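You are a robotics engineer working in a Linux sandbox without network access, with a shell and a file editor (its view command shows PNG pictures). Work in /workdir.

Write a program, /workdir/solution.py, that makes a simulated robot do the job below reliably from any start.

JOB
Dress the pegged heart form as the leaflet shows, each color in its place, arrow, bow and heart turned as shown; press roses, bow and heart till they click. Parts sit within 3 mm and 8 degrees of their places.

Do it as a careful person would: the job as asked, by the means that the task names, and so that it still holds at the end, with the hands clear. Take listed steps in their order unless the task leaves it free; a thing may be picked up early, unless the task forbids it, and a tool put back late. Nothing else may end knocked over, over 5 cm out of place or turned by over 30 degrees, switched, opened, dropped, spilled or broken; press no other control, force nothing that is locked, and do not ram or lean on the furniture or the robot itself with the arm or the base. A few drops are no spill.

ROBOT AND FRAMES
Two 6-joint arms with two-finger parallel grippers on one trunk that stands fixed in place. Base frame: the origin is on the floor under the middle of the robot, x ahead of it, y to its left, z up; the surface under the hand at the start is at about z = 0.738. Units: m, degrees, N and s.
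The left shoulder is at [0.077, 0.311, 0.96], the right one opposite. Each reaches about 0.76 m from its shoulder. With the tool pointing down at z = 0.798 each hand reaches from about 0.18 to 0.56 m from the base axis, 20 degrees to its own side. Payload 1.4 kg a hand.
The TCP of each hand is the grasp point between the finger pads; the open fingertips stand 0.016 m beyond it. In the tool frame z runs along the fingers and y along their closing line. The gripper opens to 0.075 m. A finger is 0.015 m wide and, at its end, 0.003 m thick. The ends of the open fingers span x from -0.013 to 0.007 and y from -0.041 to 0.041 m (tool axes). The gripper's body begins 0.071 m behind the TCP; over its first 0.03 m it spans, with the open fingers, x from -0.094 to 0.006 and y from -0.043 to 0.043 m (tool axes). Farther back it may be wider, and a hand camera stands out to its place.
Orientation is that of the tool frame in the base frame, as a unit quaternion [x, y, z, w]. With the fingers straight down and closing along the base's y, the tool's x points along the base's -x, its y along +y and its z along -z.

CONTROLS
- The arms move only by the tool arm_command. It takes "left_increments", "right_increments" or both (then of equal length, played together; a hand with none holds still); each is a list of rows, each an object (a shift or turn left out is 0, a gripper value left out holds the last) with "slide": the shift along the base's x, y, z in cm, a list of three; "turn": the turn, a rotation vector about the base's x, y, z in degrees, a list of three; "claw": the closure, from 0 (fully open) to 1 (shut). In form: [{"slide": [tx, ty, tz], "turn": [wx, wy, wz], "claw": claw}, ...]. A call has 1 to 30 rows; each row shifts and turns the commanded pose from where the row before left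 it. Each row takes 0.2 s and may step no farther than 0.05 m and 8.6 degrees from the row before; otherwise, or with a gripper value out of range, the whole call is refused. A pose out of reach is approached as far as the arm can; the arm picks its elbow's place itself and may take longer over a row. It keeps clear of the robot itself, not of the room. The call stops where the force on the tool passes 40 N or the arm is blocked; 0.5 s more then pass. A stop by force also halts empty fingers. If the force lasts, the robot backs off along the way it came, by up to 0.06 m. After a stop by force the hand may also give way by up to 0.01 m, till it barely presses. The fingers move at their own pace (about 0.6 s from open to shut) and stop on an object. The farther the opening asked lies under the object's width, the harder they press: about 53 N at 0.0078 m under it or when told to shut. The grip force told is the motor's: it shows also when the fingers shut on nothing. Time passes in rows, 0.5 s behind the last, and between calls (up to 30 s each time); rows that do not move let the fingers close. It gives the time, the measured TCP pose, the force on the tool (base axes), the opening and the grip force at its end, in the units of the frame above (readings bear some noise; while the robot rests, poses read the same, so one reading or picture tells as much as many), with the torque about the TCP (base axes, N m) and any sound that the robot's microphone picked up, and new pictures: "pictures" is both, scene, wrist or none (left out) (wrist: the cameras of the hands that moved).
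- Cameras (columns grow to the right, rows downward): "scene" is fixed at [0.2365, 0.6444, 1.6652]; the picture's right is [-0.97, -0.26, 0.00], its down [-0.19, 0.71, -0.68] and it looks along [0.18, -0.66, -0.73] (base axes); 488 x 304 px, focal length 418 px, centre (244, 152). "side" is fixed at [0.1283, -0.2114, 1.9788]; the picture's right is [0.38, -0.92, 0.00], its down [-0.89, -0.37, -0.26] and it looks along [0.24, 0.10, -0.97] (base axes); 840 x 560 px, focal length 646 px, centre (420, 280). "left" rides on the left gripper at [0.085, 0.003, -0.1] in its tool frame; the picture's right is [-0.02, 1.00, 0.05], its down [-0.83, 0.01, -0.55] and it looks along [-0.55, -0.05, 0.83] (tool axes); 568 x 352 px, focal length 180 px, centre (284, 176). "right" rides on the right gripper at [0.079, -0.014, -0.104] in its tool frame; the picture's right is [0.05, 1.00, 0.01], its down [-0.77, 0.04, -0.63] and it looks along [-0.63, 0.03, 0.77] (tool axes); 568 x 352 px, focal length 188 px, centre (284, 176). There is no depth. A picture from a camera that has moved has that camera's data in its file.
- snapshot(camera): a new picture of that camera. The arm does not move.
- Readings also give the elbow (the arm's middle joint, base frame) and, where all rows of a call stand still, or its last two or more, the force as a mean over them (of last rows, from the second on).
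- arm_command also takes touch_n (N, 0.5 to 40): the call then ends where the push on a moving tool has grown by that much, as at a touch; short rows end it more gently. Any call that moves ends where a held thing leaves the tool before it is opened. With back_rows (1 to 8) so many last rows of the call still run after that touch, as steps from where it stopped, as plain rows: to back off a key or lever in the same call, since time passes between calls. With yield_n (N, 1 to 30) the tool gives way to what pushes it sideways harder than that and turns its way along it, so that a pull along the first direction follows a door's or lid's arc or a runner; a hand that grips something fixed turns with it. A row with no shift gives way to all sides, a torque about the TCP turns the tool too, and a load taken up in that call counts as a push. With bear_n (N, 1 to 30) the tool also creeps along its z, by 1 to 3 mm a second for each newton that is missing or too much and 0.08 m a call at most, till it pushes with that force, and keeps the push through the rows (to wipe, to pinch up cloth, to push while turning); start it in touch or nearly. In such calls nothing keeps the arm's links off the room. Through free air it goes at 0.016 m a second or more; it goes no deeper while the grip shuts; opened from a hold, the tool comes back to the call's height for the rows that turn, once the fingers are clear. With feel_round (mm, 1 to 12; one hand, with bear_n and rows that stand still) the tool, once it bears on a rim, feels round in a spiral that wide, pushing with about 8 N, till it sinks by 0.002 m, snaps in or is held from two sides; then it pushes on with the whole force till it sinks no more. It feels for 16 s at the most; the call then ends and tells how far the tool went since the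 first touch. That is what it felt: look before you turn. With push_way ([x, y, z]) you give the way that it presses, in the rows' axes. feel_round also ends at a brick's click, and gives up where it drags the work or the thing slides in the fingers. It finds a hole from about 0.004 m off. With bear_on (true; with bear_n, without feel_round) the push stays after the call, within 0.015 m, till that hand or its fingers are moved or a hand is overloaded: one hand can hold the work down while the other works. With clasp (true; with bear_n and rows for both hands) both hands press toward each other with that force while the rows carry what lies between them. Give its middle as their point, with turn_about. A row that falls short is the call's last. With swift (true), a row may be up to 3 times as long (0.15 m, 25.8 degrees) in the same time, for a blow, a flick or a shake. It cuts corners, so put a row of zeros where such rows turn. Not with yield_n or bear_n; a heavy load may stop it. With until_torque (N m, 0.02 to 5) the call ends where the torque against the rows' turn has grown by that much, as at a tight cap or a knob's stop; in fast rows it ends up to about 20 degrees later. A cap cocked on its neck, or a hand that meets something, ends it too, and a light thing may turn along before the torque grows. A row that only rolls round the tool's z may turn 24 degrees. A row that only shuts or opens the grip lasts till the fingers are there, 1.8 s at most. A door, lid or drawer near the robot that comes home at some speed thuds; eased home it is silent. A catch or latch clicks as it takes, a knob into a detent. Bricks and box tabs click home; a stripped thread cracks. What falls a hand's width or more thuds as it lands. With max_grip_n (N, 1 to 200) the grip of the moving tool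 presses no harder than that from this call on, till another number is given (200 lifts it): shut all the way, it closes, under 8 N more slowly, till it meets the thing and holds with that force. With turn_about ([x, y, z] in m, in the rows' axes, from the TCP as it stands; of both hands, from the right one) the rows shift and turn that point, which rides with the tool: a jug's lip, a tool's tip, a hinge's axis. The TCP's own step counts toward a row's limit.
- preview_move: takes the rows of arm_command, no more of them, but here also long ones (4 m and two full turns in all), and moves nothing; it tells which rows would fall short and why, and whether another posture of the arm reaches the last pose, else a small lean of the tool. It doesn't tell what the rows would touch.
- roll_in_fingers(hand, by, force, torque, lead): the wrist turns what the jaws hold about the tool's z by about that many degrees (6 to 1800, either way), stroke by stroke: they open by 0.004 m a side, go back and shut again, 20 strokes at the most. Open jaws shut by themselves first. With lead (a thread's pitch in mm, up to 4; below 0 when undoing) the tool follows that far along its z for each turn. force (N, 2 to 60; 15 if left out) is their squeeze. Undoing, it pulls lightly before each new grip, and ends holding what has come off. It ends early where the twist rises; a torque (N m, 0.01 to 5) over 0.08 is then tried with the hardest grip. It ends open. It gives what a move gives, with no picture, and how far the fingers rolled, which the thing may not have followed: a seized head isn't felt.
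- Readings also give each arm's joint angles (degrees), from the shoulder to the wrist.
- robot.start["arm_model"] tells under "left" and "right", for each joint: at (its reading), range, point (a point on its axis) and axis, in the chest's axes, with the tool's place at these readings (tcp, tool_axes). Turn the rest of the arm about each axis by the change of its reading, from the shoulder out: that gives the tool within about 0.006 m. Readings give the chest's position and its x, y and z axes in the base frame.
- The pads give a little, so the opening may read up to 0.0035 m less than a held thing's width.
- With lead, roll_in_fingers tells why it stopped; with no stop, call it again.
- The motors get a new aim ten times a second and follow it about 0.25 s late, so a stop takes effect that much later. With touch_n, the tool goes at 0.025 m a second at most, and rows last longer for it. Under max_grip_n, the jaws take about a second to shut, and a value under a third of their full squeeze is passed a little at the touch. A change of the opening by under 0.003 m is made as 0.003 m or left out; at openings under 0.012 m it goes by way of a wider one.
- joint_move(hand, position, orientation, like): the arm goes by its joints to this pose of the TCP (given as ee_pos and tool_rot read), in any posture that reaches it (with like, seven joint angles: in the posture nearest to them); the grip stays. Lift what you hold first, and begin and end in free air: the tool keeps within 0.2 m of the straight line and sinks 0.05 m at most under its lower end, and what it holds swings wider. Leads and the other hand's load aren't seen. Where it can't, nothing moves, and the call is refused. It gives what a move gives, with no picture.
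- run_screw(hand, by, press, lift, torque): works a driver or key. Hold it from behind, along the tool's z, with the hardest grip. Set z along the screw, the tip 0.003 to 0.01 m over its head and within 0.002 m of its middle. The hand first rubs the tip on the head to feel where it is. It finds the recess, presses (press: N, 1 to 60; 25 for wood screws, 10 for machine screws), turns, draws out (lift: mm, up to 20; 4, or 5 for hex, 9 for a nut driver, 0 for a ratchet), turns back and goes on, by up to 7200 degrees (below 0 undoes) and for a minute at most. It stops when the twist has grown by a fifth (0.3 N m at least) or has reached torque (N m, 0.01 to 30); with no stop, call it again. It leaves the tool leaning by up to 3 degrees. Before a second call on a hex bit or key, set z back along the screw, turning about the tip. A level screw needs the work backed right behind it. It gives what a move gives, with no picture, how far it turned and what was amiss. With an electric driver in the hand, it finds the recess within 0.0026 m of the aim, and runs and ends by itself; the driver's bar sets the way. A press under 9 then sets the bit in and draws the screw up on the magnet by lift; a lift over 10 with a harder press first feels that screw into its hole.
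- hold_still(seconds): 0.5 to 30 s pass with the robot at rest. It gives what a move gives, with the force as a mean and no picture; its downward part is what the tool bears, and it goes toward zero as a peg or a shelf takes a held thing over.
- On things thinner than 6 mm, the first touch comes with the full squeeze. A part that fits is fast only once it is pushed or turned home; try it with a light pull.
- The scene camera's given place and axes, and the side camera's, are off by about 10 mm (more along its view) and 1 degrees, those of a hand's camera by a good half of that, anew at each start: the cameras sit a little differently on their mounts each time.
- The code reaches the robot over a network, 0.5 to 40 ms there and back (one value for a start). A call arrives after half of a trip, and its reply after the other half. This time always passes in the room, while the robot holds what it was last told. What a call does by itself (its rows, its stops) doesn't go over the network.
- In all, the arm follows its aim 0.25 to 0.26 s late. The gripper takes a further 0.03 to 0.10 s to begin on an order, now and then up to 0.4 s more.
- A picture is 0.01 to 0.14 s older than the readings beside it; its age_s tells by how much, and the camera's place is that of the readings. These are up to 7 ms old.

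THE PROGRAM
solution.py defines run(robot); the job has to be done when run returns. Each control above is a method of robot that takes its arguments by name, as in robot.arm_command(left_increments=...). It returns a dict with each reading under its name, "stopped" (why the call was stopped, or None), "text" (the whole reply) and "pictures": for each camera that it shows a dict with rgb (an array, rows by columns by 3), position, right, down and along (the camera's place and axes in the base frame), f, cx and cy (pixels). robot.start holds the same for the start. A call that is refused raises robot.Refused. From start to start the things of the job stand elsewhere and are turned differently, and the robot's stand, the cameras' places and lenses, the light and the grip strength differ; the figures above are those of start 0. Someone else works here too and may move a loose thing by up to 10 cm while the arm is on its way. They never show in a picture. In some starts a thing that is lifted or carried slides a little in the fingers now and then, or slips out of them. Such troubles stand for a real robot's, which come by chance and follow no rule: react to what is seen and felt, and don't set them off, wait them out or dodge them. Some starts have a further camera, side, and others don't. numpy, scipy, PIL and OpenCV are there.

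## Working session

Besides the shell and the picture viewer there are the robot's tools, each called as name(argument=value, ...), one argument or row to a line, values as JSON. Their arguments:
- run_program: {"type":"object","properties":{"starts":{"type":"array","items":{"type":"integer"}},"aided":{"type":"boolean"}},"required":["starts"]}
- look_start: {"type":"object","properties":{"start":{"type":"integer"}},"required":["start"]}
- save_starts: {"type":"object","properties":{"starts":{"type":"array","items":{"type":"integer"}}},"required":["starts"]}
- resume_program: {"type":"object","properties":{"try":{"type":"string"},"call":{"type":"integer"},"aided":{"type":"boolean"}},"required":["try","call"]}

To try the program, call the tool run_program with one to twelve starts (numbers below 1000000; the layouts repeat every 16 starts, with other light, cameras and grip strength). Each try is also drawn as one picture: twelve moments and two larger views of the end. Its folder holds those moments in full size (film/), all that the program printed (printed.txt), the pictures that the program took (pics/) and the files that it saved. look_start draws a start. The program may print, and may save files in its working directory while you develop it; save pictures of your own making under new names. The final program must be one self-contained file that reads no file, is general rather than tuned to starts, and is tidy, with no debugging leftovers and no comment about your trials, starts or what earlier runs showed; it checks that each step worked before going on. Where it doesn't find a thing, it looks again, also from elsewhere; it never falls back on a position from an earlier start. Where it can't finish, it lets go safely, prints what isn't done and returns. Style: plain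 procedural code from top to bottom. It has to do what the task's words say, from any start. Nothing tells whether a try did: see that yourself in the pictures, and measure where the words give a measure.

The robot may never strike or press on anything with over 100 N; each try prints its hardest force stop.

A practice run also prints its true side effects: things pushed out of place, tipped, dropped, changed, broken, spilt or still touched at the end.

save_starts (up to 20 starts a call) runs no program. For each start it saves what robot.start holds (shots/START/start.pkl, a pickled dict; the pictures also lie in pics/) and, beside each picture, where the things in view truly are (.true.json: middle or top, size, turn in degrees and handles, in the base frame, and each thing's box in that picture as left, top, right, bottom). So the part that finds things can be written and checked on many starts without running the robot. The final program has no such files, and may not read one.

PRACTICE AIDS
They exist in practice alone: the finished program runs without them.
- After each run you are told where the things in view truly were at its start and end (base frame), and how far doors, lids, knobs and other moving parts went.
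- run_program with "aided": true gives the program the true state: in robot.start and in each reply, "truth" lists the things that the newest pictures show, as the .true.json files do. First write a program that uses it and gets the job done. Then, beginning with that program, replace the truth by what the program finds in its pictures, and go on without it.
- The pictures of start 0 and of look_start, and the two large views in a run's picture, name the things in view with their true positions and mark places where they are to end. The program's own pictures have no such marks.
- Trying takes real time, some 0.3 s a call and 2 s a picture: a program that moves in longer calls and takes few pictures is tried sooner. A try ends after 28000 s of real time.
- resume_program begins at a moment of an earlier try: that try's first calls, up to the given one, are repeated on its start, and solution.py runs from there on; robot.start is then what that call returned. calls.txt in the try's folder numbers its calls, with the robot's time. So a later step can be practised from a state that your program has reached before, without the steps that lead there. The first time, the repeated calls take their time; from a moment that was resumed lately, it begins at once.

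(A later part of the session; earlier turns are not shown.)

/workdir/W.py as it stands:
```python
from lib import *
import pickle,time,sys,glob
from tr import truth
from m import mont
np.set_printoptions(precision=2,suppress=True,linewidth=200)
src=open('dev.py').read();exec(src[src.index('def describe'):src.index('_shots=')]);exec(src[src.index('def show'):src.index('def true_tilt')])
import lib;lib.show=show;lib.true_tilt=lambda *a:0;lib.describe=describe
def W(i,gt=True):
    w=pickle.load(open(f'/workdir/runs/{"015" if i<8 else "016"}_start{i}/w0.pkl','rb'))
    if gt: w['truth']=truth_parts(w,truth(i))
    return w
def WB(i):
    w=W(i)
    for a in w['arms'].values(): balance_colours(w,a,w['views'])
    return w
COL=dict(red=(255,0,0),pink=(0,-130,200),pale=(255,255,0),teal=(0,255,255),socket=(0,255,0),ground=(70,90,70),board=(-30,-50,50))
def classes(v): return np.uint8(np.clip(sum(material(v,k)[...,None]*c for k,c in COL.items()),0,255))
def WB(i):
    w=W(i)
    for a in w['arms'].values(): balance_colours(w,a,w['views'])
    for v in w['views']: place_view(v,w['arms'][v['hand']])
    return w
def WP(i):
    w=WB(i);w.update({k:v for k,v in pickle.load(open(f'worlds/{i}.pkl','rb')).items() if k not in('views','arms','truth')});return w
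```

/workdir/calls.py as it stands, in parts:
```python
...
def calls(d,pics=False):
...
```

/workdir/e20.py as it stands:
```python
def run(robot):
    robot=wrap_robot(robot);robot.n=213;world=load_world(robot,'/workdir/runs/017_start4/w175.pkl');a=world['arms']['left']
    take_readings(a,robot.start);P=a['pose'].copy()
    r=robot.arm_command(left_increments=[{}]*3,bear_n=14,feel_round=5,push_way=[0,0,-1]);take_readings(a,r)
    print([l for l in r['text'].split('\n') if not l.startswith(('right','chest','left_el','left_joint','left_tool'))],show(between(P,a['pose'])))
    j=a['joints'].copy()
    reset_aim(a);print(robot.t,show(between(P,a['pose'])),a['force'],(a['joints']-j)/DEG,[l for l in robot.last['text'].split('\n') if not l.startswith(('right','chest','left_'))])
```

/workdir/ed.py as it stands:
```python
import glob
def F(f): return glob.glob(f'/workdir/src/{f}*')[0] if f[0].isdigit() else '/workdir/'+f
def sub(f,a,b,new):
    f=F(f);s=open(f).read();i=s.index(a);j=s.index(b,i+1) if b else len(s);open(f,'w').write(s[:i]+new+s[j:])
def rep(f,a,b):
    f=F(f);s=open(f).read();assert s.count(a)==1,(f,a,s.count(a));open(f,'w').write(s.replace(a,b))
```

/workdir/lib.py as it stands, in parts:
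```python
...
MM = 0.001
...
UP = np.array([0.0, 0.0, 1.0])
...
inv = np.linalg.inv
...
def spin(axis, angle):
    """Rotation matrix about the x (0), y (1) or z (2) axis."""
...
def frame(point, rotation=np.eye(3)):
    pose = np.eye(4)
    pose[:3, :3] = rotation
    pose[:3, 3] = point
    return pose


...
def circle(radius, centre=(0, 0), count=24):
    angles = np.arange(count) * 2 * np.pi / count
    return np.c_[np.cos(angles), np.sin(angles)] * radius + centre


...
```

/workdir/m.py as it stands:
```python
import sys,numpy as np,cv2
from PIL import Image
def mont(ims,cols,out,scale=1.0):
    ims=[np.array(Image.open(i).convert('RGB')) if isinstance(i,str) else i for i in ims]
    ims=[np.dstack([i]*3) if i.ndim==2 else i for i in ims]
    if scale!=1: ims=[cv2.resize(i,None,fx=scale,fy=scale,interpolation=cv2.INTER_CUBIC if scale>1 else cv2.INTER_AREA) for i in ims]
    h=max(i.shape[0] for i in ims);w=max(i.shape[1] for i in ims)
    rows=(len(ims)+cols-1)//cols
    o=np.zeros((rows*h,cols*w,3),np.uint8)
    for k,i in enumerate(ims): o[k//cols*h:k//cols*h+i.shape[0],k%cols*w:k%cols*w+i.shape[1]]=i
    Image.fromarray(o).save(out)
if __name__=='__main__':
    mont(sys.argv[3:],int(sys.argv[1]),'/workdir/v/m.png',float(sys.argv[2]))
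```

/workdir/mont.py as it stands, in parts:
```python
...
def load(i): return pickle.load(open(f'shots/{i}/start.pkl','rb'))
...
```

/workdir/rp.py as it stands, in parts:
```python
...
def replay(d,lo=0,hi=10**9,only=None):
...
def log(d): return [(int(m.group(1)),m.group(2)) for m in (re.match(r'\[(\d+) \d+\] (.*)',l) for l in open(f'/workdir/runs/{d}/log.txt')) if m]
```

```bash
cd /workdir && for i in 0 2 4 5 7; do echo "#$i"; grep -E 'MISHAP|GONE|width|LOWERED|pressed|thud|left the' runs/020_start$i/log.txt | cut -c1-130; done
```

```text
#0
[146 291] width 0.0 0.0424
[146 291] MISHAP the fingers did not close on the red rose
[310 668] LOWERED 0 [ 3.82 -0.43 12.45  0.72 -1.58 -0.21] [ 0.3 -0.5  3.9]
[418 896] LOWERED 0 [ 0.78 -0.11 -3.81  1.    1.26  0.27] [ 0.4 -0.5  3.7]
[441 957] LOWERED 0 [ 1.15  0.43  9.47 -0.51  1.23 -0.76] [-0.5  0.7  3.6]
[468 1025] LOWERED 0 [ 2.56  0.14 13.07 -1.14  0.73 -0.26] [-0.9 -0.3  3.1]
[481 1061] LOWERED 1 [ 4.77 -0.48 11.39 -1.99  0.45 -0.46] [0.2 0.1 3.5]
[489 1089] LOWERED 2 [ 0.22  0.24  9.55 -1.54  1.21  0.09] [-0.7  0.1  3.1]
[497 1117] LOWERED 3 [ 1.49  0.86 10.25 -1.51  0.89 -0.21] [2.3 0.8 3.2]
[504 1144] LOWERED 4 [ 1.1   0.5   9.21 -1.36  0.98 -0.03] [-1.2 -0.7  3.3]
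[504 1144] MISHAP the heart does not go home
#2
[161 360] GONE ['cream rose']
[286 642] LOWERED 0 [-4.78 -3.7   9.66  2.4  -6.57  2.61] [ 0.4 -0.1 -0.2]
[316 712] LOWERED 0 [ 3.93 -0.9  11.42  1.42  0.81  0.36] [-0.6 -0.3  3.4]
[326 745] LOWERED 1 [ 6.01 -1.23  1.02 -1.98 -4.98  0.18] [-1.  -0.1  3.6]
[330 751] pressed 32 [ 1.3  0.5 28.2] False
[338 779] LOWERED 2 [ 1.21  1.72  7.9  -0.42 -0.24 -0.68] [0.2 0.2 3.7]
[375 878] LOWERED 0 [ 7.36 -4.08  8.02 -1.16  0.4  -0.75] [ 0.4 -0.5  4.1]
[382 904] LOWERED 1 [ 4.15  4.12  8.43 -1.02 -2.71 -0.17] [-0.1  0.9  4.2]
[394 938] LOWERED 2 [-1.78  0.14  1.77 -2.11  0.87 -0.26] [-0.3 -1.1  3.3]
[398 945] pressed 32 [ 1.7  0.1 29.9] False
[409 978] LOWERED 3 [ 5.46 -2.55 10.03 -2.59 -1.4  -0.85] [-0.6  0.   3.9]
[416 992] LOWERED 4 [ 0.39 -5.39  1.85 -1.73 -0.74  1.12] [-1.  -0.1  3.6]
[420 998] pressed 32 [ 3.2 -1.  29.4] False
[421 1000] MISHAP the pink rose does not go home
[490 1169] LOWERED 0 [ 3.21 -0.93 11.25 -2.52 -0.43  0.23] [-1.2  0.6  3.6]
[534 1274] LOWERED 0 [ 0.43  0.07 -0.63  0.48  0.77 -0.16] [-1.   0.3  4.3]
[556 1334] LOWERED 0 [ 0.68  0.03 10.61  0.38  1.22 -0.43] [-0.5 -0.2  2.4]
[567 1368] LOWERED 1 [4.4  0.79 9.37 0.01 0.19 0.32] [-1.7 -0.6  3. ]
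#4
[131 291] LOWERED 0 [ 3.45  2.5  10.68  0.52 -2.47 -0.01] [-1.1 -0.1  3.5]
[285 622] LOWERED 0 [ 2.72  1.27 10.88  1.83 -0.35 -0.  ] [1.1 0.3 4.7]
[297 656] LOWERED 1 [ 5.12  0.85  9.4  -0.01 -1.41 -0.53] [0.4 0.3 4.5]
[356 790] LOWERED 0 [  5.74 -11.75   9.54  -7.39  -2.09  -0.39] [-0.4 -1.1  1.7]
[402 901] LOWERED 0 [ 0.08 -0.2  -2.14 -0.78  1.81  0.07] [-0.6 -0.1  4.6]
[420 956] LOWERED 0 [0.57 1.03 9.37 1.05 1.37 0.55] [-0.7  0.6  3.8]
[429 985] LOWERED 1 [ 0.59  0.54  8.57 -0.88  1.33  0.05] [-0.3  0.9  4. ]
[437 1013] LOWERED 2 [ 0.08 -1.95  8.87 -2.17  1.06  0.22] [-0.5  0.3  3.8]
[443 1038] LOWERED 3 [ 1.52  0.57  8.49 -1.28  1.1  -0.06] [-0.5 -0.2  4. ]
[474 1112] LOWERED 0 [-0.83 -0.63  2.66  4.66  3.23 -0.51] [-0.6  0.4  0.7]
[476 1115] pressed 20 [-1.1  1.4 16. ] True
#5
[359 777] LOWERED 0 [ 5.88 -2.37 11.25 -3.74 -4.31 -0.46] [-0.2 -0.9  2.5]
[388 858] LOWERED 0 [ 0.14  0.02 -1.64 -0.5   0.75  0.08] [-0.6  0.2  4.7]
[407 910] LOWERED 0 [ 1.73  0.42 10.27 -0.52  0.9  -1.32] [-0.1  0.5  2. ]
[417 941] LOWERED 1 [ 3.43  2.57 12.32 -2.64  0.52  0.96] [1.  0.4 0.8]
[427 972] LOWERED 2 [ 1.03 -0.3   5.06 -1.91  1.4  -1.1 ] [0.9 1.  4.4]
[437 1003] LOWERED 3 [-1.44 -1.22  7.67 -1.62  1.46 -1.07] [1.1 0.9 4. ]
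[449 1037] LOWERED 4 [ 1.18  0.32  8.35 -1.66  1.15 -0.95] [ 0.4 -0.2  4. ]
[449 1037] MISHAP the bow does not go home
[510 1168] width 0.0208 0.0437
[510 1168] MISHAP the fingers did not close on the heart
[556 1280] LOWERED 0 [-1.36  0.52  6.97  0.36  2.31 -0.68] [-0.3 -0.8  1.9]
[564 1308] LOWERED 1 [ 3.67  1.12  8.38 -0.38  0.96 -0.4 ] [-1.  -0.7  3. ]
[572 1336] LOWERED 2 [ 0.35  0.4   8.89 -1.39  1.55 -0.3 ] [-0.5  0.   4.1]
[580 1364] LOWERED 3 [ 3.04  0.86  9.35 -2.07  0.8  -0.26] [ 0.  -0.8  2.7]
[588 1392] LOWERED 4 [-0.35 -0.77  8.87 -2.38  1.15 -0.3 ] [ 0.2 -0.3  2.3]
[588 1392] MISHAP the heart does not go home
[640 1520] LOWERED 0 [ 2.37  0.46  7.76 -0.97  0.89 -0.78] [-0.3  0.5  2.9]
#7
[194 432] LOWERED 0 [ 6.39  1.56 10.86 -1.08 -3.09 -0.17] [-0.6 -0.6  3.4]
[382 817] LOWERED 0 [ 0.56 -0.23 -0.17 -1.43  2.4  -0.  ] [-0.5  0.5  4.7]
[407 880] LOWERED 0 [ 1.    0.07 10.72 -0.12  0.87 -1.7 ] [ 1.7 -0.6  4.6]
[437 935]   reply: ['heard: thud', 'stopped in row 12 (right hand): the held thing left the tool; the commanded pose is now the me
[438 936] MISHAP stopped in row 12 (right hand): the held thing left the tool; the commanded pose is now the measured one
[489 1055] LOWERED 0 [-0.21 -0.14  6.63  1.16  2.27  0.3 ] [0.1 1.6 3.5]
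[497 1083] LOWERED 1 [ 5.42 -0.13  8.22 -0.71  0.24  0.2 ] [-1.   0.7  4. ]
[505 1111] LOWERED 2 [ 0.49  0.19  9.11 -1.3   1.37 -0.11] [-0.1 -0.2  4.8]
[511 1137] LOWERED 3 [ 1.13  0.66  9.51 -1.69  1.17 -0.12] [-0.5 -0.4  4.7]
[522 1169] LOWERED 4 [ 0.41 -0.01  9.46 -1.34  1.61 -0.04] [-0.6  0.5  3.5]
[522 1169] MISHAP the heart does not go home
[580 1304] LOWERED 0 [-1.    1.19  6.52  1.87  2.76  0.06] [-0.8  0.   3.7]
[586 1330] LOWERED 1 [ 3.15 -0.4   8.29 -0.79  0.65  0.02] [1.  0.2 2.9]
```

```bash
cd /workdir && awk '/===== heart/{f=1} f' runs/020_start0/log.txt | grep -vE 'rose|found|mounted|pinkness' | cut -c1-210 | head -90
```

```text
[453 978] ===== heart [ 36.14 -43.31] R tilt5>5 roll-49>-64 w42 x-6 bank0 =0.8
[455 986] sight [ 7.98 -0.93  0.24] 0.7033 [ 7.09  2.38  3.66 -6.1 ] 0.3542
[456 988] sight [ 0.1  -2.    0.49] 0.6828 [ 0.7  -1.24 -0.05 -1.61] 0.3558
[457 991] sight [-0.75 -0.46  0.12] 0.7241 [ 0.56 -0.5  -1.43  0.62] 0.3478
[457 991] down [-3.08  2.66  0.82  0.24 -0.06 -0.41]
[458 992] steered 1 [0.   0.35 0.   0.06 0.73 0.22]
[459 994] grip [1.3  2.75 0.66] 0.7167 [-1.75  2.48  3.4   0.    0.9  -1.82] 0.2574 slide 5.5568 0.0483 true tilt 0 yaw 27.0 mine 0.0
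[462 1001] grip [0.73 0.3  0.3 ] 0.7023 [-0.89  0.04  1.15 -0.    0.42 -0.32] 0.2308 slide 0.6146 0.0483 true tilt 1 yaw 52.0 mine 0.5
[462 1001] form [ 2.7  -1.49  0.11  0.18 -0.16 -0.03] 0.8584
[463 1003] grip [0.74 0.17 0.29] 0.6941 [-0.35  0.4   0.27  0.    0.32 -0.65] 0.2718 slide 0.9554 0.0483 true tilt 1 yaw 51.0 mine 0.4
[463 1003] form [ 2.38  0.37  0.49  0.17 -0.12  0.11] 0.8661
[463 1003] before [-1.87 -0.24 16.    0.13  0.39 -0.09]
[464 1004] steered 1 [0.   0.34 0.   0.75 0.13 0.12]
[465 1006] lowered [-1.21 -0.17 -2.87] 0.0099 [-2.8 -0.8  2.8]
[466 1024]   reply: ['the right tool went since the first touch: [0.0006, 0.0006, -0.0002]']
[466 1024] felt [ 0.49  0.63 -0.34] 0
[468 1025] grip [0.8  0.18 0.33] 0.6937 [-0.17  0.64  0.21  0.    0.54 -1.06] 0.2549 slide 1.4698 0.0483 true tilt 3 yaw 51.0 mine 1.2
[468 1025] form [ 2.63  0.26 -0.17  0.12 -0.07  0.13] 0.8607
[468 1025] LOWERED 0 [ 2.56  0.14 13.07 -1.14  0.73 -0.26] [-0.9 -0.3  3.1]
[469 1027] grip [0.53 0.36 0.22] 0.724 [-1.18  0.9   1.27  0.    0.41 -0.86] 0.27 slide 2.1015 0.0483 true tilt 2 yaw 51.0 mine 0.9
[469 1027] form [ 2.53 -0.28 -0.67  0.01 -0.03  0.11] 0.8785
[469 1027] before [-2.94  1.14 13.93 -0.14  0.98 -0.77]
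[477 1040] steered 7 [0.   0.38 0.   3.59 0.91 0.53]
[478 1041] lowered [-0.45 -0.04 -1.28] 0.0078 [-1.6  0.3  1. ]
[479 1059]   reply: ['the right tool went since the first touch: [0.0006, 0.0006, -0.0003]']
[479 1059] felt [ 0.55  0.77 -0.64] 0
[481 1061] grip [ 0.84 -0.67  0.3 ] 0.7203 [-0.75 -0.4   0.95  0.    0.61  0.42] 0.29 slide 0.4631 0.0483 true tilt 3 yaw 52.0 mine 1.9
[481 1061] form [ 2.37  0.48 -0.28  0.13 -0.    0.16] 0.8747
[481 1061] LOWERED 1 [ 4.77 -0.48 11.39 -1.99  0.45 -0.46] [0.2 0.1 3.5]
[482 1063] grip [ 0.6  -0.65  0.19] 0.7384 [-1.37 -0.28  1.73  0.    0.28  0.93] 0.2475 slide 0.6015 0.0483 true tilt 2 yaw 52.0 mine 0.8
[482 1063] form [ 2.33  0.51 -0.55  0.01  0.02  0.23] 0.8685
[482 1063] before [-3.22 -0.1  12.17 -0.43  0.67 -0.05]
[485 1068] steered 3 [0.   0.17 0.   0.01 0.52 0.14]
[486 1069] lowered [-1.87 -0.16 -3.41] 0.0085 [-2.4 -1.  -0.4]
[487 1087]   reply: ['the right tool went since the first touch: [0.0007, 0.0007, -0.0002]']
[487 1087] felt [ 0.25  0.54 -1.02] 0
[489 1089] grip [ 0.81 -0.59  0.28] 0.739 [-1.71 -0.32  2.38  0.    0.36  0.36] 0.27 slide 0.6329 0.0483 true tilt 3 yaw 52.0 mine 1.8
[489 1089] form [ 2.65  0.24 -0.18  0.21  0.01  0.08] 0.8663
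[489 1089] LOWERED 2 [ 0.22  0.24  9.55 -1.54  1.21  0.09] [-0.7  0.1  3.1]
[490 1091] grip [ 0.83 -0.51  0.28] 0.7487 [-1.    0.57  1.37 -0.    0.21 -1.17] 0.2475 slide 1.69 0.0483 true tilt 2 yaw 52.0 mine 0.8
[490 1091] form [ 2.54  0.51 -0.53  0.07  0.03  0.18] 0.8729
[490 1091] before [-3.43  0.95 13.36 -0.23  0.83 -1.25]
[493 1096] steered 3 [0.   0.67 0.   0.55 0.72 0.41]
[494 1098] lowered [-0.06 -0.1  -0.2 ] 0.0072 [-1.   1.2  0.3]
[495 1115]   reply: ['the right tool went since the first touch: [0.0006, 0.0007, -0.0002]']
[495 1115] felt [ 0.66  0.58 -2.16] 0
[497 1117] grip [ 0.66 -1.1   0.19] 0.7391 [-0.48 -0.24  0.81 -0.    0.32 -0.03] 0.28 slide 0.4106 0.0483 true tilt 4 yaw 53.0 mine 1.6
[497 1117] form [ 2.99  0.41  0.28  0.16 -0.07 -0.  ] 0.8655
[497 1117] LOWERED 3 [ 1.49  0.86 10.25 -1.51  0.89 -0.21] [2.3 0.8 3.2]
[498 1119] grip [ 0.65 -1.01  0.18] 0.7502 [ 0.14  0.44 -0.2   0.    0.26  0.14] 0.2376 slide 0.6225 0.0483 true tilt 2 yaw 53.0 mine 0.6
[498 1119] form [ 2.56  0.74 -0.28 -0.03  0.07  0.15] 0.8719
[498 1119] before [-1.97 -0.6  13.21 -0.34  0.45 -0.01]
[500 1122] steered 2 [0.   0.68 0.   0.66 0.75 0.  ]
[501 1124] lowered [-0.94 -0.2  -2.09] 0.0072 [-1.2 -0.1  1.5]
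[502 1142]   reply: ['the right tool went since the first touch: [0.0006, 0.0007, -0.0002]']
[502 1142] felt [ 1.19  0.2  -1.44] 0
[504 1144] grip [ 0.6  -0.8   0.19] 0.7517 [-1.74 -0.96  2.41  0.    0.38  1.38] 0.2626 slide 1.1979 0.0483 true tilt 4 yaw 53.0 mine 1.6
[504 1144] form [ 3.06  0.3   0.03  0.11  0.05 -0.01] 0.8904
[504 1144] LOWERED 4 [ 1.1   0.5   9.21 -1.36  0.98 -0.03] [-1.2 -0.7  3.3]
[504 1144] MISHAP the heart does not go home
[507 1150] grip [ 0.61 -0.92  0.17] 0.7473 [-0.57 -0.17  0.76  0.    0.37  0.87] 0.27 slide 0.3743 0.0481 true tilt 2 yaw 30.0 mine 0.7
[508 1153] set down [-3.52  0.42  0.08  0.06  0.81 -0.02] [ 0.3 -1.5  1.4]
[510 1156] sight [-5.64  0.45 -0.15] 0.7138 [-4.72  0.9  -1.07  0.02] 0.3814
[540 1217] form again 0.2426 [ 2.41 -3.42  0.    0.    0.    0.  ]
[540 1217] ===== heart [ 36.66 -45.46] R tilt-0>-0 roll72>-62 w42 x-6 bank0 =0.9
[542 1225] sight [-1.22  7.89  0.3 ] 0.6253 [ 3.1  15.16  1.39 -2.02] 0.9659
[543 1227] sight [-0.8  -1.81 -0.45] 0.9043 [-1.12 -1.86 -0.02  0.05] 0.9806
[544 1229] sight [0.23 0.46 0.26] 0.8688 [ 0.32  0.85 -0.23 -0.03] 0.9831
[544 1229] down [-2.04  0.79 -1.39 -0.12  0.2   0.  ]
[546 1232] steered 2 [0.   0.22 0.   0.67 0.11 0.02]
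[547 1234] grip [0.02 0.92 0.06] 0.9062 [ 0.46  1.6  -1.18  0.    0.8  -1.41] 1.0 slide 2.5658 0.0424 true tilt 0 yaw 28.0 mine 0.1
[550 1243] grip [-0.19 -0.35 -0.08] 0.9468 [-0.57 -0.04  0.8  -0.   -0.19  0.16] 0.9861 slide 0.3542 0.0424 true tilt 0 yaw -80.0 mine 0.5
[550 1243] form [ 3.07 -1.36  0.28 -0.11  0.03  0.02] 0.8889
[551 1245] grip [-0.19 -0.35 -0.08] 0.9401 [-0.6  -0.03  0.8   0.   -0.1   0.04] 0.9863 slide 0.3535 0.0424 true tilt 1 yaw -80.0 mine 0.2
[551 1245] form [ 2.81 -0.5   0.55  0.18  0.15  0.04] 0.8625
[551 1245] before [-1.22 -0.08 16.85 -0.01  0.03  0.07]
[552 1247] steered 1 [0.   0.53 0.   0.43 0.04 0.09]
[553 1248] lowered [ -4.74  -0.21 -10.52] 0.0105 [-2.3 -0.2  0.3]
[554 1252]   reply: ['the right tool went since the first touch: [0.0005, -0.0001, -0.0004]', 'heard: snap', 'stopped in row 3 (right hand): it sank and bears again, or is held from two sides; the commanded pos
[554 1252] felt [ 0.54  0.58 -6.18] 1
```

```bash
cd /workdir && for i in 5 7; do echo "#$i"; grep -E '===== (heart|bow)|found (heart|bow)|MISHAP' -A3 runs/020_start$i/log.txt | grep -E '=====|found (heart|bow)|MISHAP|sight' | cut -c1-150; done; echo; awk '/===== bow/{f=1} f' runs/020_start4/log.txt | grep -E 'grip|LOWERED|felt|lowered|down' | cut -c1-170 | head -34
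```

```text
#5
[90 159] found bow [ 57.83 -34.53  74.9 ] -107 0 0.5768
[90 159] found heart [ 47.42 -32.17  74.9 ] 151 0 0.6266
[390 862] ===== bow [ 57.83 -34.53] R tilt15>15 roll68>59 w20 x-0 bank0 =3.8
[392 868] sight [ 0.85 -1.61 -0.09] 0.8266 [ 1.69 -0.08 -1.47  0.61] 0.8424
[393 870] sight [-0.71 -0.61 -0.32] 0.8546 [-0.82  0.13 -0.66 -0.12] 0.8229
[394 872] sight [-0.05 -0.13 -0.12] 0.8209 [ 0.34  1.   -0.86 -0.18] 0.8108
[449 1037] MISHAP the bow does not go home
[455 1050] sight [-1.66 -2.4  -0.24] 0.8667 [-2.06 -2.84 -0.19 -2.15] 0.8525
[487 1116] found bow [ 57.7  -34.87  74.9 ] -108 0 0.5272
[487 1116] found heart [ 47.45 -32.13  74.9 ] 152 0 0.6295
[487 1116] ===== bow [ 57.7  -34.87] R tilt15>15 roll67>59 w20 x-0 bank0 =3.8
[489 1125] sight [ 0.02 -1.22 -0.08] 0.7906 [ 0.2   0.21 -2.05 -1.48] 0.8462
[490 1127] sight [ 1.16 -0.53  0.02] 0.8193 [1.12 0.38 0.09 0.11] 0.8542
[491 1130] sight [-0.79  0.07 -0.27] 0.8287 [-0.46  1.01 -0.79 -0.32] 0.7796
[504 1154] ===== heart [ 47.45 -32.13] R tilt5>5 roll-18>70 w44 x-0 bank0 =0.8
[506 1160] sight [-1.25  1.64 -0.12] 0.7823 [ 0.24  0.61 -2.97  0.09] 0.9595
[507 1162] sight [ 1.06 -0.41  0.33] 0.8371 [ 0.48 -0.08  1.23 -0.1 ] 0.963
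[508 1165] sight [0.15 0.08 0.06] 0.8724 [-0.01  0.44  0.27  0.11] 0.9222
[510 1168] MISHAP the fingers did not close on the heart
[540 1230] found heart [ 45.29 -31.66  74.9 ] -145 0 0.6227
[540 1230] ===== heart [ 45.29 -31.66] R tilt-0>-0 roll-86>-58 w43 x-6 bank0 =1.0
[542 1239] sight [ 0.61  2.35 -0.14] 0.8289 [ 0.65  2.37 -0.29 -0.15] 0.987
[543 1241] sight [ 0.49 -0.66  0.16] 0.799 [ 0.36 -0.9  -0.43  0.04] 0.9643
[544 1243] sight [-0.   -0.19  0.11] 0.8585 [-0.16  0.29  0.51  0.25] 0.9892
[588 1392] MISHAP the heart does not go home
[594 1405] sight [-5.27  0.52 -0.  ] 0.7793 [-5.45  0.17 -1.33 -1.11] 0.974
[624 1467] found heart [ 44.82 -31.6   74.9 ] -145 0 0.6293
[624 1467] ===== heart [ 44.82 -31.6 ] R tilt-0>-0 roll-87>-58 w43 x-6 bank0 =1.0
[626 1477] sight [ 0.74  2.58 -0.16] 0.8327 [ 0.63  2.73 -0.24 -0.36] 0.987
[627 1479] sight [ 0.06 -1.01  0.27] 0.7937 [ 0.09 -1.1  -0.31 -0.07] 0.9765
[628 1482] sight [-0.39  0.02  0.01] 0.849 [-0.28  0.39  0.15  0.28] 0.9785
#7
[88 162] found bow [ 55.18 -44.12  74.66] -110 0 0.6943
[88 162] found heart [ 35.37 -63.77  73.79] -11 0 0.5226
[384 821] ===== bow [ 55.18 -44.12] R tilt15>15 roll72>73 w21 x0 bank0 =3.9
[386 829] sight [1.44 0.7  0.1 ] 0.8943 [ 0.77 -0.24  2.05  0.39] 0.85
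[387 831] sight [-0.59 -0.52 -0.25] 0.879 [-0.44  0.02 -0.87 -0.11] 0.8703
[388 833] sight [-0.71 -0.11 -0.32] 0.8889 [-0.58  0.66 -0.77 -0.03] 0.7966
[421 904] ===== heart [ 35.37 -63.77] R tilt-0>-0 roll78>-41 w45 x-6 bank0 =2.1
[423 910] sight [1.48 3.48 0.19] 0.8572 [1.03 2.57 0.54 0.37] 0.899
[424 912] sight [-0.73 -1.73 -0.44] 0.9603 [-1.77 -2.76  1.4  -0.35] 0.8929
[425 914] sight [0.48 1.41 0.69] 0.8798 [ 1.07  1.38 -0.05  0.32] 0.8512
[438 936] MISHAP stopped in row 12 (right hand): the held thing left the tool; the commanded pose is now the measured one
[472 1004] found heart [ 44.56 -46.93  74.66] -33 0 0.7328
[472 1004] ===== heart [ 44.56 -46.93] R tilt5>5 roll34>-43 w45 x-6 bank0 =0.6
[474 1012] sight [2.29 3.85 0.22] 0.8247 [1.84 3.44 0.89 0.33] 0.9495
[475 1014] sight [-1.09 -3.36 -0.64] 0.9142 [-1.4  -3.14 -0.5  -0.72] 0.963
[476 1016] sight [0.52 0.94 0.51] 0.8856 [0.78 0.98 0.34 0.7 ] 0.916
[522 1169] MISHAP the heart does not go home
[528 1182] sight [-5.88  0.02 -0.37] 0.9249 [-5.33  0.39 -0.65 -0.9 ] 0.9608
[562 1253] found heart [ 44.24 -46.83  74.66] -33 0 0.7664
[562 1253] ===== heart [ 44.24 -46.83] R tilt5>5 roll33>-43 w45 x-6 bank0 =0.6
[564 1260] sight [-0.04 -0.39 -0.01] 0.8829 [-0.73 -0.77  1.01 -0.6 ] 0.9412
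[565 1262] sight [-0.08  0.2  -0.01] 0.8705 [ 0.11  0.23 -0.58  0.15] 0.9159
[566 1264] sight [0.25 0.11 0.19] 0.8962 [0.49 0.1  0.08 0.62] 0.916

[408 918] down [ 0.43  0.85  2.16 -0.18 -0.09  0.37]
[411 922] grip [ 0.8  -0.92  0.41] 0.8352 [ 0.87  0.13 -0.51 -0.    0.26  3.16] 0.8599 slide 1.3262 0.0185 true tilt 0 yaw -29.0 mine 0.2
[414 930] grip [-0.41 -0.61 -0.2 ] 0.8291 [-0.85 -0.36  0.25 -0.    0.58 -0.17] 0.5886 slide 0.7293 0.0185 true tilt 0 yaw -98.0 mine 0.4
[415 933] grip [-0.39 -0.31 -0.19] 0.8195 [-0.88 -0.29 -0.13 -0.    1.25  0.09] 0.6352 slide 1.1141 0.0185 true tilt 1 yaw -98.0 mine 0.7
[417 936] lowered [-2.5  -0.79 -6.08] 0.0094 [-1.2  0.5  0.3]
[418 954] felt [ 1.07 -1.51 -1.09] 0
[420 956] grip [-0.4   0.06 -0.2 ] 0.7712 [-1.11 -0.3   0.21 -0.    1.39 -0.16] 0.5696 slide 1.0902 0.0185 true tilt 2 yaw -98.0 mine 1.7
[420 956] LOWERED 0 [0.57 1.03 9.37 1.05 1.37 0.55] [-0.7  0.6  3.8]
[421 957] grip [-0.32 -0.06 -0.16] 0.8322 [-1.26 -0.32  0.28 -0.    1.25 -0.12] 0.6115 slide 1.077 0.0185 true tilt 1 yaw -99.0 mine 1.0
[426 965] lowered [-0.47 -0.12 -0.8 ] 0.0073 [-2.6 -1.2  0.1]
[427 983] felt [ 0.34 -0.1  -3.89] 0
[429 985] grip [-0.31 -0.06 -0.16] 0.769 [-1.27 -0.39  0.5  -0.    1.29 -0.53] 0.5769 slide 1.045 0.0185 true tilt 2 yaw -99.0 mine 1.7
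[429 985] LOWERED 1 [ 0.59  0.54  8.57 -0.88  1.33  0.05] [-0.3  0.9  4. ]
[430 987] grip [-0.39 -0.31 -0.2 ] 0.831 [-1.31 -0.43  0.42 -0.    1.22 -0.35] 0.6646 slide 1.0921 0.0185 true tilt 1 yaw -99.0 mine 1.3
[434 993] lowered [-3.27 -0.91 -7.72] 0.011 [-3.2 -0.9  1.8]
[435 1011] felt [ 1.61 -1.16 -0.64] 0
[437 1013] grip [-0.31 -0.06 -0.17] 0.7906 [-1.07 -0.23  0.18 -0.    1.2  -0.27] 0.5535 slide 0.9759 0.0185 true tilt 3 yaw -99.0 mine 2.6
[437 1013] LOWERED 2 [ 0.08 -1.95  8.87 -2.17  1.06  0.22] [-0.5  0.3  3.8]
[438 1014] grip [-0.32 -0.06 -0.17] 0.8325 [-1.31 -0.24  0.39 -0.    1.11 -0.24] 0.586 slide 0.9602 0.0185 true tilt 1 yaw -99.0 mine 1.3
[440 1018] lowered [ 0.09 -0.37 -0.  ] 0.0064 [-2.1 -0.2  0.8]
[441 1036] felt [ 0.86 -0.01 -4.28] 0
[443 1038] grip [-0.39  0.06 -0.21] 0.7359 [ 0.29 -0.63 -0.62 -0.    1.28 -1.23] 0.6051 slide 1.3497 0.0185 true tilt 2 yaw -99.0 mine 1.8
[443 1038] LOWERED 3 [ 1.52  0.57  8.49 -1.28  1.1  -0.06] [-0.5 -0.2  4. ]
[444 1040] grip [-0.43 -0.08 -0.22] 0.8198 [-1.59 -0.34  0.56 -0.    1.21 -0.17] 0.673 slide 1.0649 0.0185 true tilt 1 yaw -99.0 mine 1.2
[448 1046] lowered [-1.01 -0.28 -2.63] 0.0091 [-2.5 -0.4  0.4]
[449 1050] felt [ -1.68  -0.43 -11.9 ] 1
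[456 1066] down [-1.39 -1.    5.82 -0.34  0.38  0.18]
[465 1080] grip [-2.56 -1.36 -0.59] 0.998 [-0.11 -2.03 -1.56 -0.   -0.31  1.78] 0.75 slide 3.2744 0.0414 true tilt 0 yaw -29.0 mine 0.0
[468 1087] grip [-2.39  0.09 -0.52] 1.0048 [-6.98  0.39  9.38  0.    0.52 -2.59] 0.9219 slide 4.6472 0.0414 true tilt 0 yaw -77.0 mine 0.4
[469 1090] grip [0.18 0.03 0.04] 0.948 [-0.36 -0.09  0.85 -0.    0.19 -0.03] 1.0 slide 0.2478 0.0414 true tilt 1 yaw -75.0 mine 0.2
[471 1093] lowered [-4.86 -0.54 -7.14] 0.0095 [ 0.3 -0.2  0.9]
[472 1110] felt [ 2.77 -4.61 -3.76] 0
[474 1112] grip [0.18 0.03 0.03] 0.9555 [-0.25  0.02  0.9   0.    0.34 -0.04] 1.0 slide 0.1594 0.0414 true tilt 5 yaw -75.0 mine 5.6
[474 1112] LOWERED 0 [-0.83 -0.63  2.66  4.66  3.23 -0.51] [-0.6  0.4  0.7]
```

```bash
cd /workdir && cat rp.py calls.py | head -50; python3 - <<'X'
from calls import *
import pickle
f=open('runs/020_start4/calls.pkl','rb');n=0
while True:
    try: name,k,r=pickle.load(f)
    except EOFError: break
    if n in(420,):print([t for t in r['truth'] if 'bow' in t['name'] or 'form' in t['name']])
    n+='refused' not in r
X
```

```text
from W import *
from calls import calls
import re
def replay(d,lo=0,hi=10**9,only=None):
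    "yields i, world (last saved), call args, reply, view"
    ws=sorted(int(f.split('/w')[-1][:-4]) for f in glob.glob(f'/workdir/runs/{d}/w*.pkl'));w=None
    first=int(re.match(r'\[(\d+)',open(f'/workdir/runs/{d}/log.txt').readline()).group(1));off=first if first>50 and 'found arrow' not in open(f'/workdir/runs/{d}/log.txt').readline() else 0
    for i,(n,k,r) in enumerate(calls(d)):
        i+=off
        if i>hi: return
        v=None
        if w is not None and 'text' in r:
            for h,a in w['arms'].items():
                if h+'_increments' in k or k.get('hand')==h:
                    want=i>=lo and h in r['pictures'] and (only is None or i in only)
                    if want: r['pictures'][h]['rgb']=cv2.imdecode(r['pictures'][h]['rgb'],1)
                    take_readings(a,r)
                    if want: v=look(a)
            if i>=lo: yield i,w,k,r,v
        if i in ws and (i>=max([x for x in ws if x<lo],default=0)): w=pickle.load(open(f'/workdir/runs/{d}/w{i}.pkl','rb'))
def log(d): return [(int(m.group(1)),m.group(2)) for m in (re.match(r'\[(\d+) \d+\] (.*)',l) for l in open(f'/workdir/runs/{d}/log.txt')) if m]
import pickle,cv2
def calls(d,pics=False):
    f=open(f'/workdir/runs/{d}/calls.pkl','rb')
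    while True:
        try: n,k,r=pickle.load(f)
        except (EOFError,pickle.UnpicklingError): return
        if pics:
            for p in r.get('pictures',{}).values(): p['rgb']=cv2.imdecode(p['rgb'],1)
        yield n,k,r
[{'name': 'pegged heart form', 'centre': [0.386, -0.169, 0.759], 'size': [0.288, 0.267, 0.028], 'yaw': -98.0, 'tilt': 0, 'foot_top_z': [0.745, 0.773]}, {'name': 'ribbon bow', 'centre': [0.465, -0.181, 0.779], 'size': [0.065, 0.052, 0.02], 'yaw': -98.0, 'tilt': 2, 'foot_top_z': [0.763, 0.795]}]
```

```bash
cd /workdir && cat > q22.py <<'X'
from rp import *
# per seat attempt: tool-tip offset from where it finally snapped
for d in sys.argv[1:]:
    L=log(d);kind={};cur=None;marks={}
    for n,l in L:
        if l.startswith('====='): cur=(n,' '.join(l.split()[1:3]).split(' [')[0],re.search(r'tilt\S+',l).group(0),re.search(r'roll\S+',l).group(0))
        if l.startswith('felt'): marks[n]=cur
    hist={};rows={}
    for i,w,k,r,v in replay(d,only=()):
        h='left' if 'left_increments' in k or k.get('hand')=='left' else 'right';a=w['arms'][h]
        hist[i]=(a['pose'].copy(),a['base'])
        if i in marks:
            m=re.search(r'first touch: (\[.*?\])',r['text']);rows.setdefault(marks[i],[]).append((hist[i-1][0],hist[i][0],a['base'],'snap' in r['text'],(r['stopped'] or '')[:40]))
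    for key,R in rows.items():
        if 'arrow' in key[1] or not R[-1][3]: continue
        if len(R)==1 and 'rose' in key[1]: continue
        off=inv(R[-1][1])@frame(R[-1][1][:3,3]-UP*(0.027 if 'rose' in key[1] else .02))
        end=(R[-1][1]@off)[:3,3];S=spin(2,np.arctan2(*(end-R[-1][2])[1::-1]))
        print(d[-2:],key,' | '.join(f"{np.round(((a@off)[:3,3]-end)@S/MM,1)}>{np.round(((b@off)[:3,3]-end)@S/MM,1)}" for a,b,_,s,st in R))
X
python3 q22.py 020_start{0,2,4,5,7}
```

```text
t0 (290, 'pink rose', 'tilt20>20', 'roll0>44') [2.2 1.1 9.6]>[3.3 0.2 7.3] | [-0.1  0.   9.3]>[0. 0. 0.]
t0 (420, 'bow', 'tilt10>10', 'roll63>53') [ 1.8  1.5 12.3]>[1.8 1.8 9.1] | [-0.6 -0.   8.3]>[0. 0. 0.]
t0 (540, 'heart', 'tilt-0>-0', 'roll72>-62') [-0.6 -0.5  6.2]>[0. 0. 0.]
t2 (258, 'cream rose', 'tilt48>48', 'roll-14>13') [-11.4  -0.7   9.6]>[-14.   -4.6   7.4] | [-1.5 -1.4  5.8]>[0. 0. 0.]
t2 (300, 'pink rose', 'tilt20>20', 'roll-2>58') [-5.  -0.1 10.5]>[-3.7  0.5  8.1] | [-5.6 -1.  14.7]>[-0.9 -0.9  0.4] | [-6.2 -0.4 12.7]>[-5.7  0.7  7.8] | [-3.7 -1.4 10.5]>[0. 0. 0.]
t2 (474, 'pink rose', 'tilt20>20', 'roll-2>-32') [2.6 0.8 9.5]>[ 3.2 -0.5  8.1] | [-0.1  0.2  9.9]>[0. 0. 0.]
t2 (536, 'bow', 'tilt10>10', 'roll-73>-81') [ 1.7 -3.  11.5]>[ 1.9 -0.6  8.2] | [ 3.2 -0.4 15.1]>[5.6 1.2 8.1] | [ 0.4 -0.   9.9]>[0. 0. 0.]
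t2 (576, 'heart', 'tilt5>5', 'roll-30>-49') [ 0.8 -0.  11.6]>[0. 0. 0.]
t4 (110, 'red rose', 'tilt25>25', 'roll2>-13') [1.4 1.8 9. ]>[ 3.5 -0.9  7.3] | [-1.2  0.4 10.1]>[0. 0. 0.]
t4 (263, 'pink rose', 'tilt20>20', 'roll2>47') [1.3 0.6 9.1]>[2.2 0.1 8.2] | [ 1.7 -0.9 14.2]>[ 3.8 -0.8  8.3] | [ 0.2 -1.  12.1]>[0. 0. 0.]
t4 (331, 'pink rose', 'tilt30>30', 'roll1>1') [-0.   0.  17.2]>[ 8.6 -2.9  6.3] | [-3.2  0.6 11.8]>[0. 0. 0.]
t4 (404, 'bow', 'tilt15>15', 'roll20>-98') [0.1 0.7 9. ]>[ 0.8 -1.1  7.9] | [ 0.8  0.  11.9]>[ 1.2 -0.1  7.9] | [-1.1 -1.5  8.6]>[ 0.2 -2.9  7.9] | [ 1.4  0.4 12. ]>[2.3 0.2 7.7] | [ 1.7 -0.  11.9]>[0. 0. 0.]
t5 (337, 'pink rose', 'tilt30>30', 'roll0>14') [ 2.1  1.6 13.8]>[5.9 1.7 8.6] | [-3.1 -1.2 11.3]>[0. 0. 0.]
t5 (487, 'bow', 'tilt15>15', 'roll67>59') [ 0.1 -0.4  9. ]>[0. 0. 0.]
t5 (624, 'heart', 'tilt-0>-0', 'roll-87>-58') [ 2.9 -3.5 13.3]>[ 3.8 -0.2  7.1] | [-1.2 -1.5  7.5]>[0. 0. 0.]
t7 (169, 'cream rose', 'tilt25>25', 'roll-14>-29') [ 1.8 -1.3 15.4]>[ 4.7 -1.   6.4] | [-2.1  1.1 10.7]>[0. 0. 0.]
t7 (384, 'bow', 'tilt15>15', 'roll72>73') [ 1.8  1.9 10.8]>[ 5.1  0.5 10. ] | [ 0.  -0.   9.4]>[0. 0. 0.]
t7 (562, 'heart', 'tilt5>5', 'roll33>-43') [-0.2  1.2 14.1]>[-0.8  0.6  7.2] | [ 2.1 -1.3 14.8]>[ 3.6 -0.4  6.9] | [-0.3 -0.5  8.2]>[0. 0. 0.]
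```

```bash
cd /workdir && python3 - <<'X'
from ed import *
rep('q22.py',"        if len(R)==1 and 'rose' in key[1]: continue\n","")
sub('q22.py',"        print(d[-2:]",None,'''        for a,b,_,s,st in R: OUT.append((key[1].split()[-1],((a@off)[:3,3]-end)@S/MM,((b@off)[:3,3]-end)@S/MM,s,st))
im=np.full((400,1000,3),255,np.uint8)
for j,ks in enumerate((['rose'],['bow','heart'])):
    c=np.array([250+500*j,200])
    for r in range(1,8): cv2.circle(im,c.tolist(),r*30,(210,210,210))
    for k,a,b,s,t in OUT:
        if k in ks:
            p=np.int32(c+a[:2]*[30,-30]).tolist();cv2.circle(im,p,4,(0,160,0) if s else (255,0,0),-1 if a[2]<10.5 else 1);s and cv2.putText(im,f'{t:.0f}',(p[0]+4,p[1]-2),0,.33,(0,0,0))
    print(ks,sum(s for k,a,b,s,t in OUT if k in ks),sum(k in ks for k,*_ in OUT))
mont([im],1,'v/m.png')
''')
rep('q22.py',"for d in sys.argv","OUT=[]\nfor d in sys.argv")
rep('q22.py',"(r['stopped'] or '')[:40]","r['t']-hist[i-1][2]")
rep('q22.py',"a['pose'].copy(),a['base'])","a['pose'].copy(),a['base'],r['t'])")
X
rm -f v/m.png; python3 q22.py 020_start{0,2,4,5,7} 019_start0
```

```text
['rose'] 63 76
['bow', 'heart'] 10 21
```

View /workdir/v/m.png

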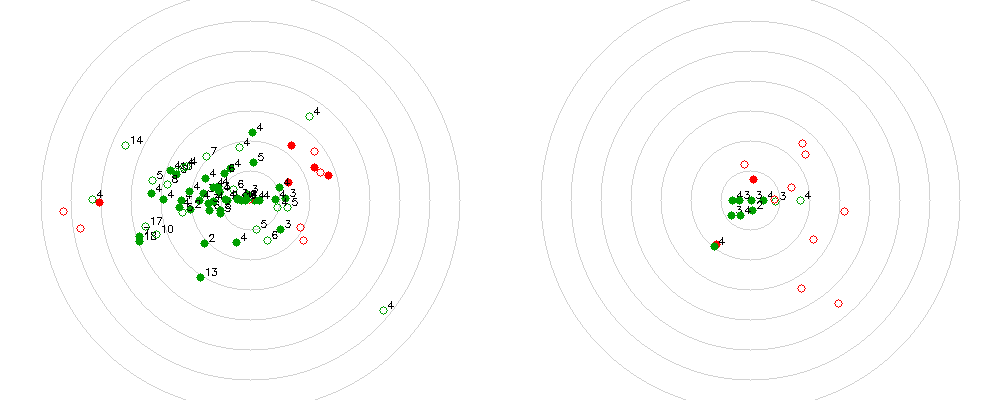

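```bash
cd /workdir && awk -F'[][ ]' '$2>=504 && $2<=511' runs/020_start5/log.txt | cut -c1-150; awk -F'[][ ]' '$2>=138 && $2<=147' runs/020_start0/log.txt | cut -c1-150; grep -h 'found heart' runs/020_start0/log.txt; for i in 0 2 4 5 7; do grep -hE '=====|\] down' runs/020_start$i/log.txt | sed 's/\[[0-9]* [0-9]*\] //' | awk '/=====/{k=$2" "$(NF-2)" "$(NF-1)} /down/{gsub(/[][]/," "); if ($4>2.5||$4<-2.5||$2*$2+$3*$3>12) print k,$2,$3,$4}'; done
```

```text
[504 1154] ===== heart [ 47.45 -32.13] R tilt5>5 roll-18>70 w44 x-0 bank0 =0.8
[506 1160] sight [-1.25  1.64 -0.12] 0.7823 [ 0.24  0.61 -2.97  0.09] 0.9595
[507 1162] sight [ 1.06 -0.41  0.33] 0.8371 [ 0.48 -0.08  1.23 -0.1 ] 0.963
[508 1165] sight [0.15 0.08 0.06] 0.8724 [-0.01  0.44  0.27  0.11] 0.9222
[508 1165] down [-2.04  2.3   1.23  0.11  0.23  0.39]
[509 1166] steered 1 [0.   0.53 0.   0.96 0.36 0.19]
[510 1168] width 0.0208 0.0437
[510 1168] MISHAP the fingers did not close on the heart
[145 289] steered 7 [0.   3.08 0.   0.47 0.05 0.  ]
[146 291] width 0.0 0.0424
[146 291] MISHAP the fingers did not close on the red rose
[90 165] found heart [ 37.22 -44.13  74.5 ] 5 0 0.7341
[172 344] found heart [ 36.14 -43.31  74.5 ] -120 0 0.2289
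[540 1217] found heart [ 36.66 -45.46  74.5 ] 8 0 0.1929
red tilt25>25 roll0>-15 -2.78 -0.15 4.91
red tilt25>25 roll16>16 -4.59 0.51 2.83
red tilt45>45 roll1>2 -4.37 3.95 -5.85
cream tilt20>20 roll1>14 -1.89 -3.22 0.63
cream tilt25>25 roll-29>-44 -0.2 -1.35 2.77
cream tilt35>35 roll2>2 -5.28 2.23 -0.76
cream tilt30>30 roll1>63 -1.47 -1.6 4.07
pink tilt25>25 roll0>61 -1.88 0.46 4.7
pink tilt35>35 roll1>15 -4.09 1.78 -0.07
arrow x-43 bank6 -2.53 -0.76 3.1
heart x-6 bank0 -3.08 2.66 0.82
red tilt20>20 roll-2>-17 0.07 -3.02 3.03
red tilt25>25 roll12>-2 -2.99 -2.57 1.1
cream tilt20>20 roll12>27 -1.18 -4.91 0.68
cream tilt25>25 roll-2>-31 -3.07 -1.94 3.39
relay [43.32 -4.33] 2.38 2.07 8.69
pink tilt20>20 roll-2>58 -3.07 -2.82 0.27
pink tilt20>20 roll-2>-62 -2.28 -1.26 2.54
pink tilt25>25 roll-2>-32 -4.72 -4.84 -0.78
bow x-0 bank0 -0.17 1.1 3.37
heart x-6 bank0 -3.51 2.06 -1.94
red tilt30>30 roll-13>-14 -1.19 4.35 0.28
cream tilt20>20 roll2>32 -0.71 -4.18 2.43
cream tilt30>30 roll1>1 -2.58 5.28 -1.88
cream tilt25>25 roll1>1 -0.89 4.77 -1.73
pink tilt20>20 roll2>47 -0.15 -2.25 3.14
pink tilt25>25 roll2>80 -0.33 -2.08 3.84
pink tilt30>30 roll1>1 -3.83 4.28 -1.35
pink tilt25>25 roll1>15 1. -1.39 5.44
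heart x-6 bank0 -1.39 -1. 5.82
red tilt30>30 roll66>-10 -3. -5.22 -9.12
red tilt20>20 roll-44>29 -1.13 1.98 3.69
red tilt35>35 roll14>-0 2.74 -0.89 12.47
cream tilt20>20 roll-9>35 1.02 -0.66 2.69
cream tilt30>30 roll0>-0 -2.42 4.37 1.6
cream tilt20>20 roll0>76 -4.61 1.36 0.21
pink tilt20>20 roll5>50 -0.85 -0.86 2.6
pink tilt35>35 roll0>-0 -4.5 4.1 -1.29
bow x-0 bank0 -1.13 -0.49 2.79
red tilt25>25 roll-2>13 -3.1 3.01 -0.09
cream tilt25>25 roll-14>-29 0. 4.6 5.12
cream tilt25>25 roll45>-30 -1.43 -1.73 -8.43
cream tilt35>35 roll14>31 -16.53 -7.74 -10.96
pink tilt25>25 roll0>61 -0.9 -1.34 4.6
pink tilt30>30 roll0>-60 2.64 -2.31 4.17
pink tilt45>45 roll0>-13 -16.12 -9.46 -15.7
bow x0 bank0 -0.86 -0.4 2.98
heart x-6 bank0 2.38 -0.82 4.72
```

```bash
cd /workdir && cat q16.py; rm -f v/m.png; python3 q16.py 020_start5 508 510
```

```text
import sys
from calls import *
from m import mont
d=sys.argv[1];want=[int(x) for x in sys.argv[2:]];ims=[]
for i,(n,k,r) in enumerate(calls(d)):
    if i in want:
        for p in r['pictures'].values():
            im=cv2.imdecode(p['rgb'],1)[::-1,::-1].copy();cv2.putText(im,str(i),(5,20),0,.6,(255,255,0));ims.append(im)
    if i>max(want): break
mont(ims,min(3,len(ims)),'v/m.png')
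```

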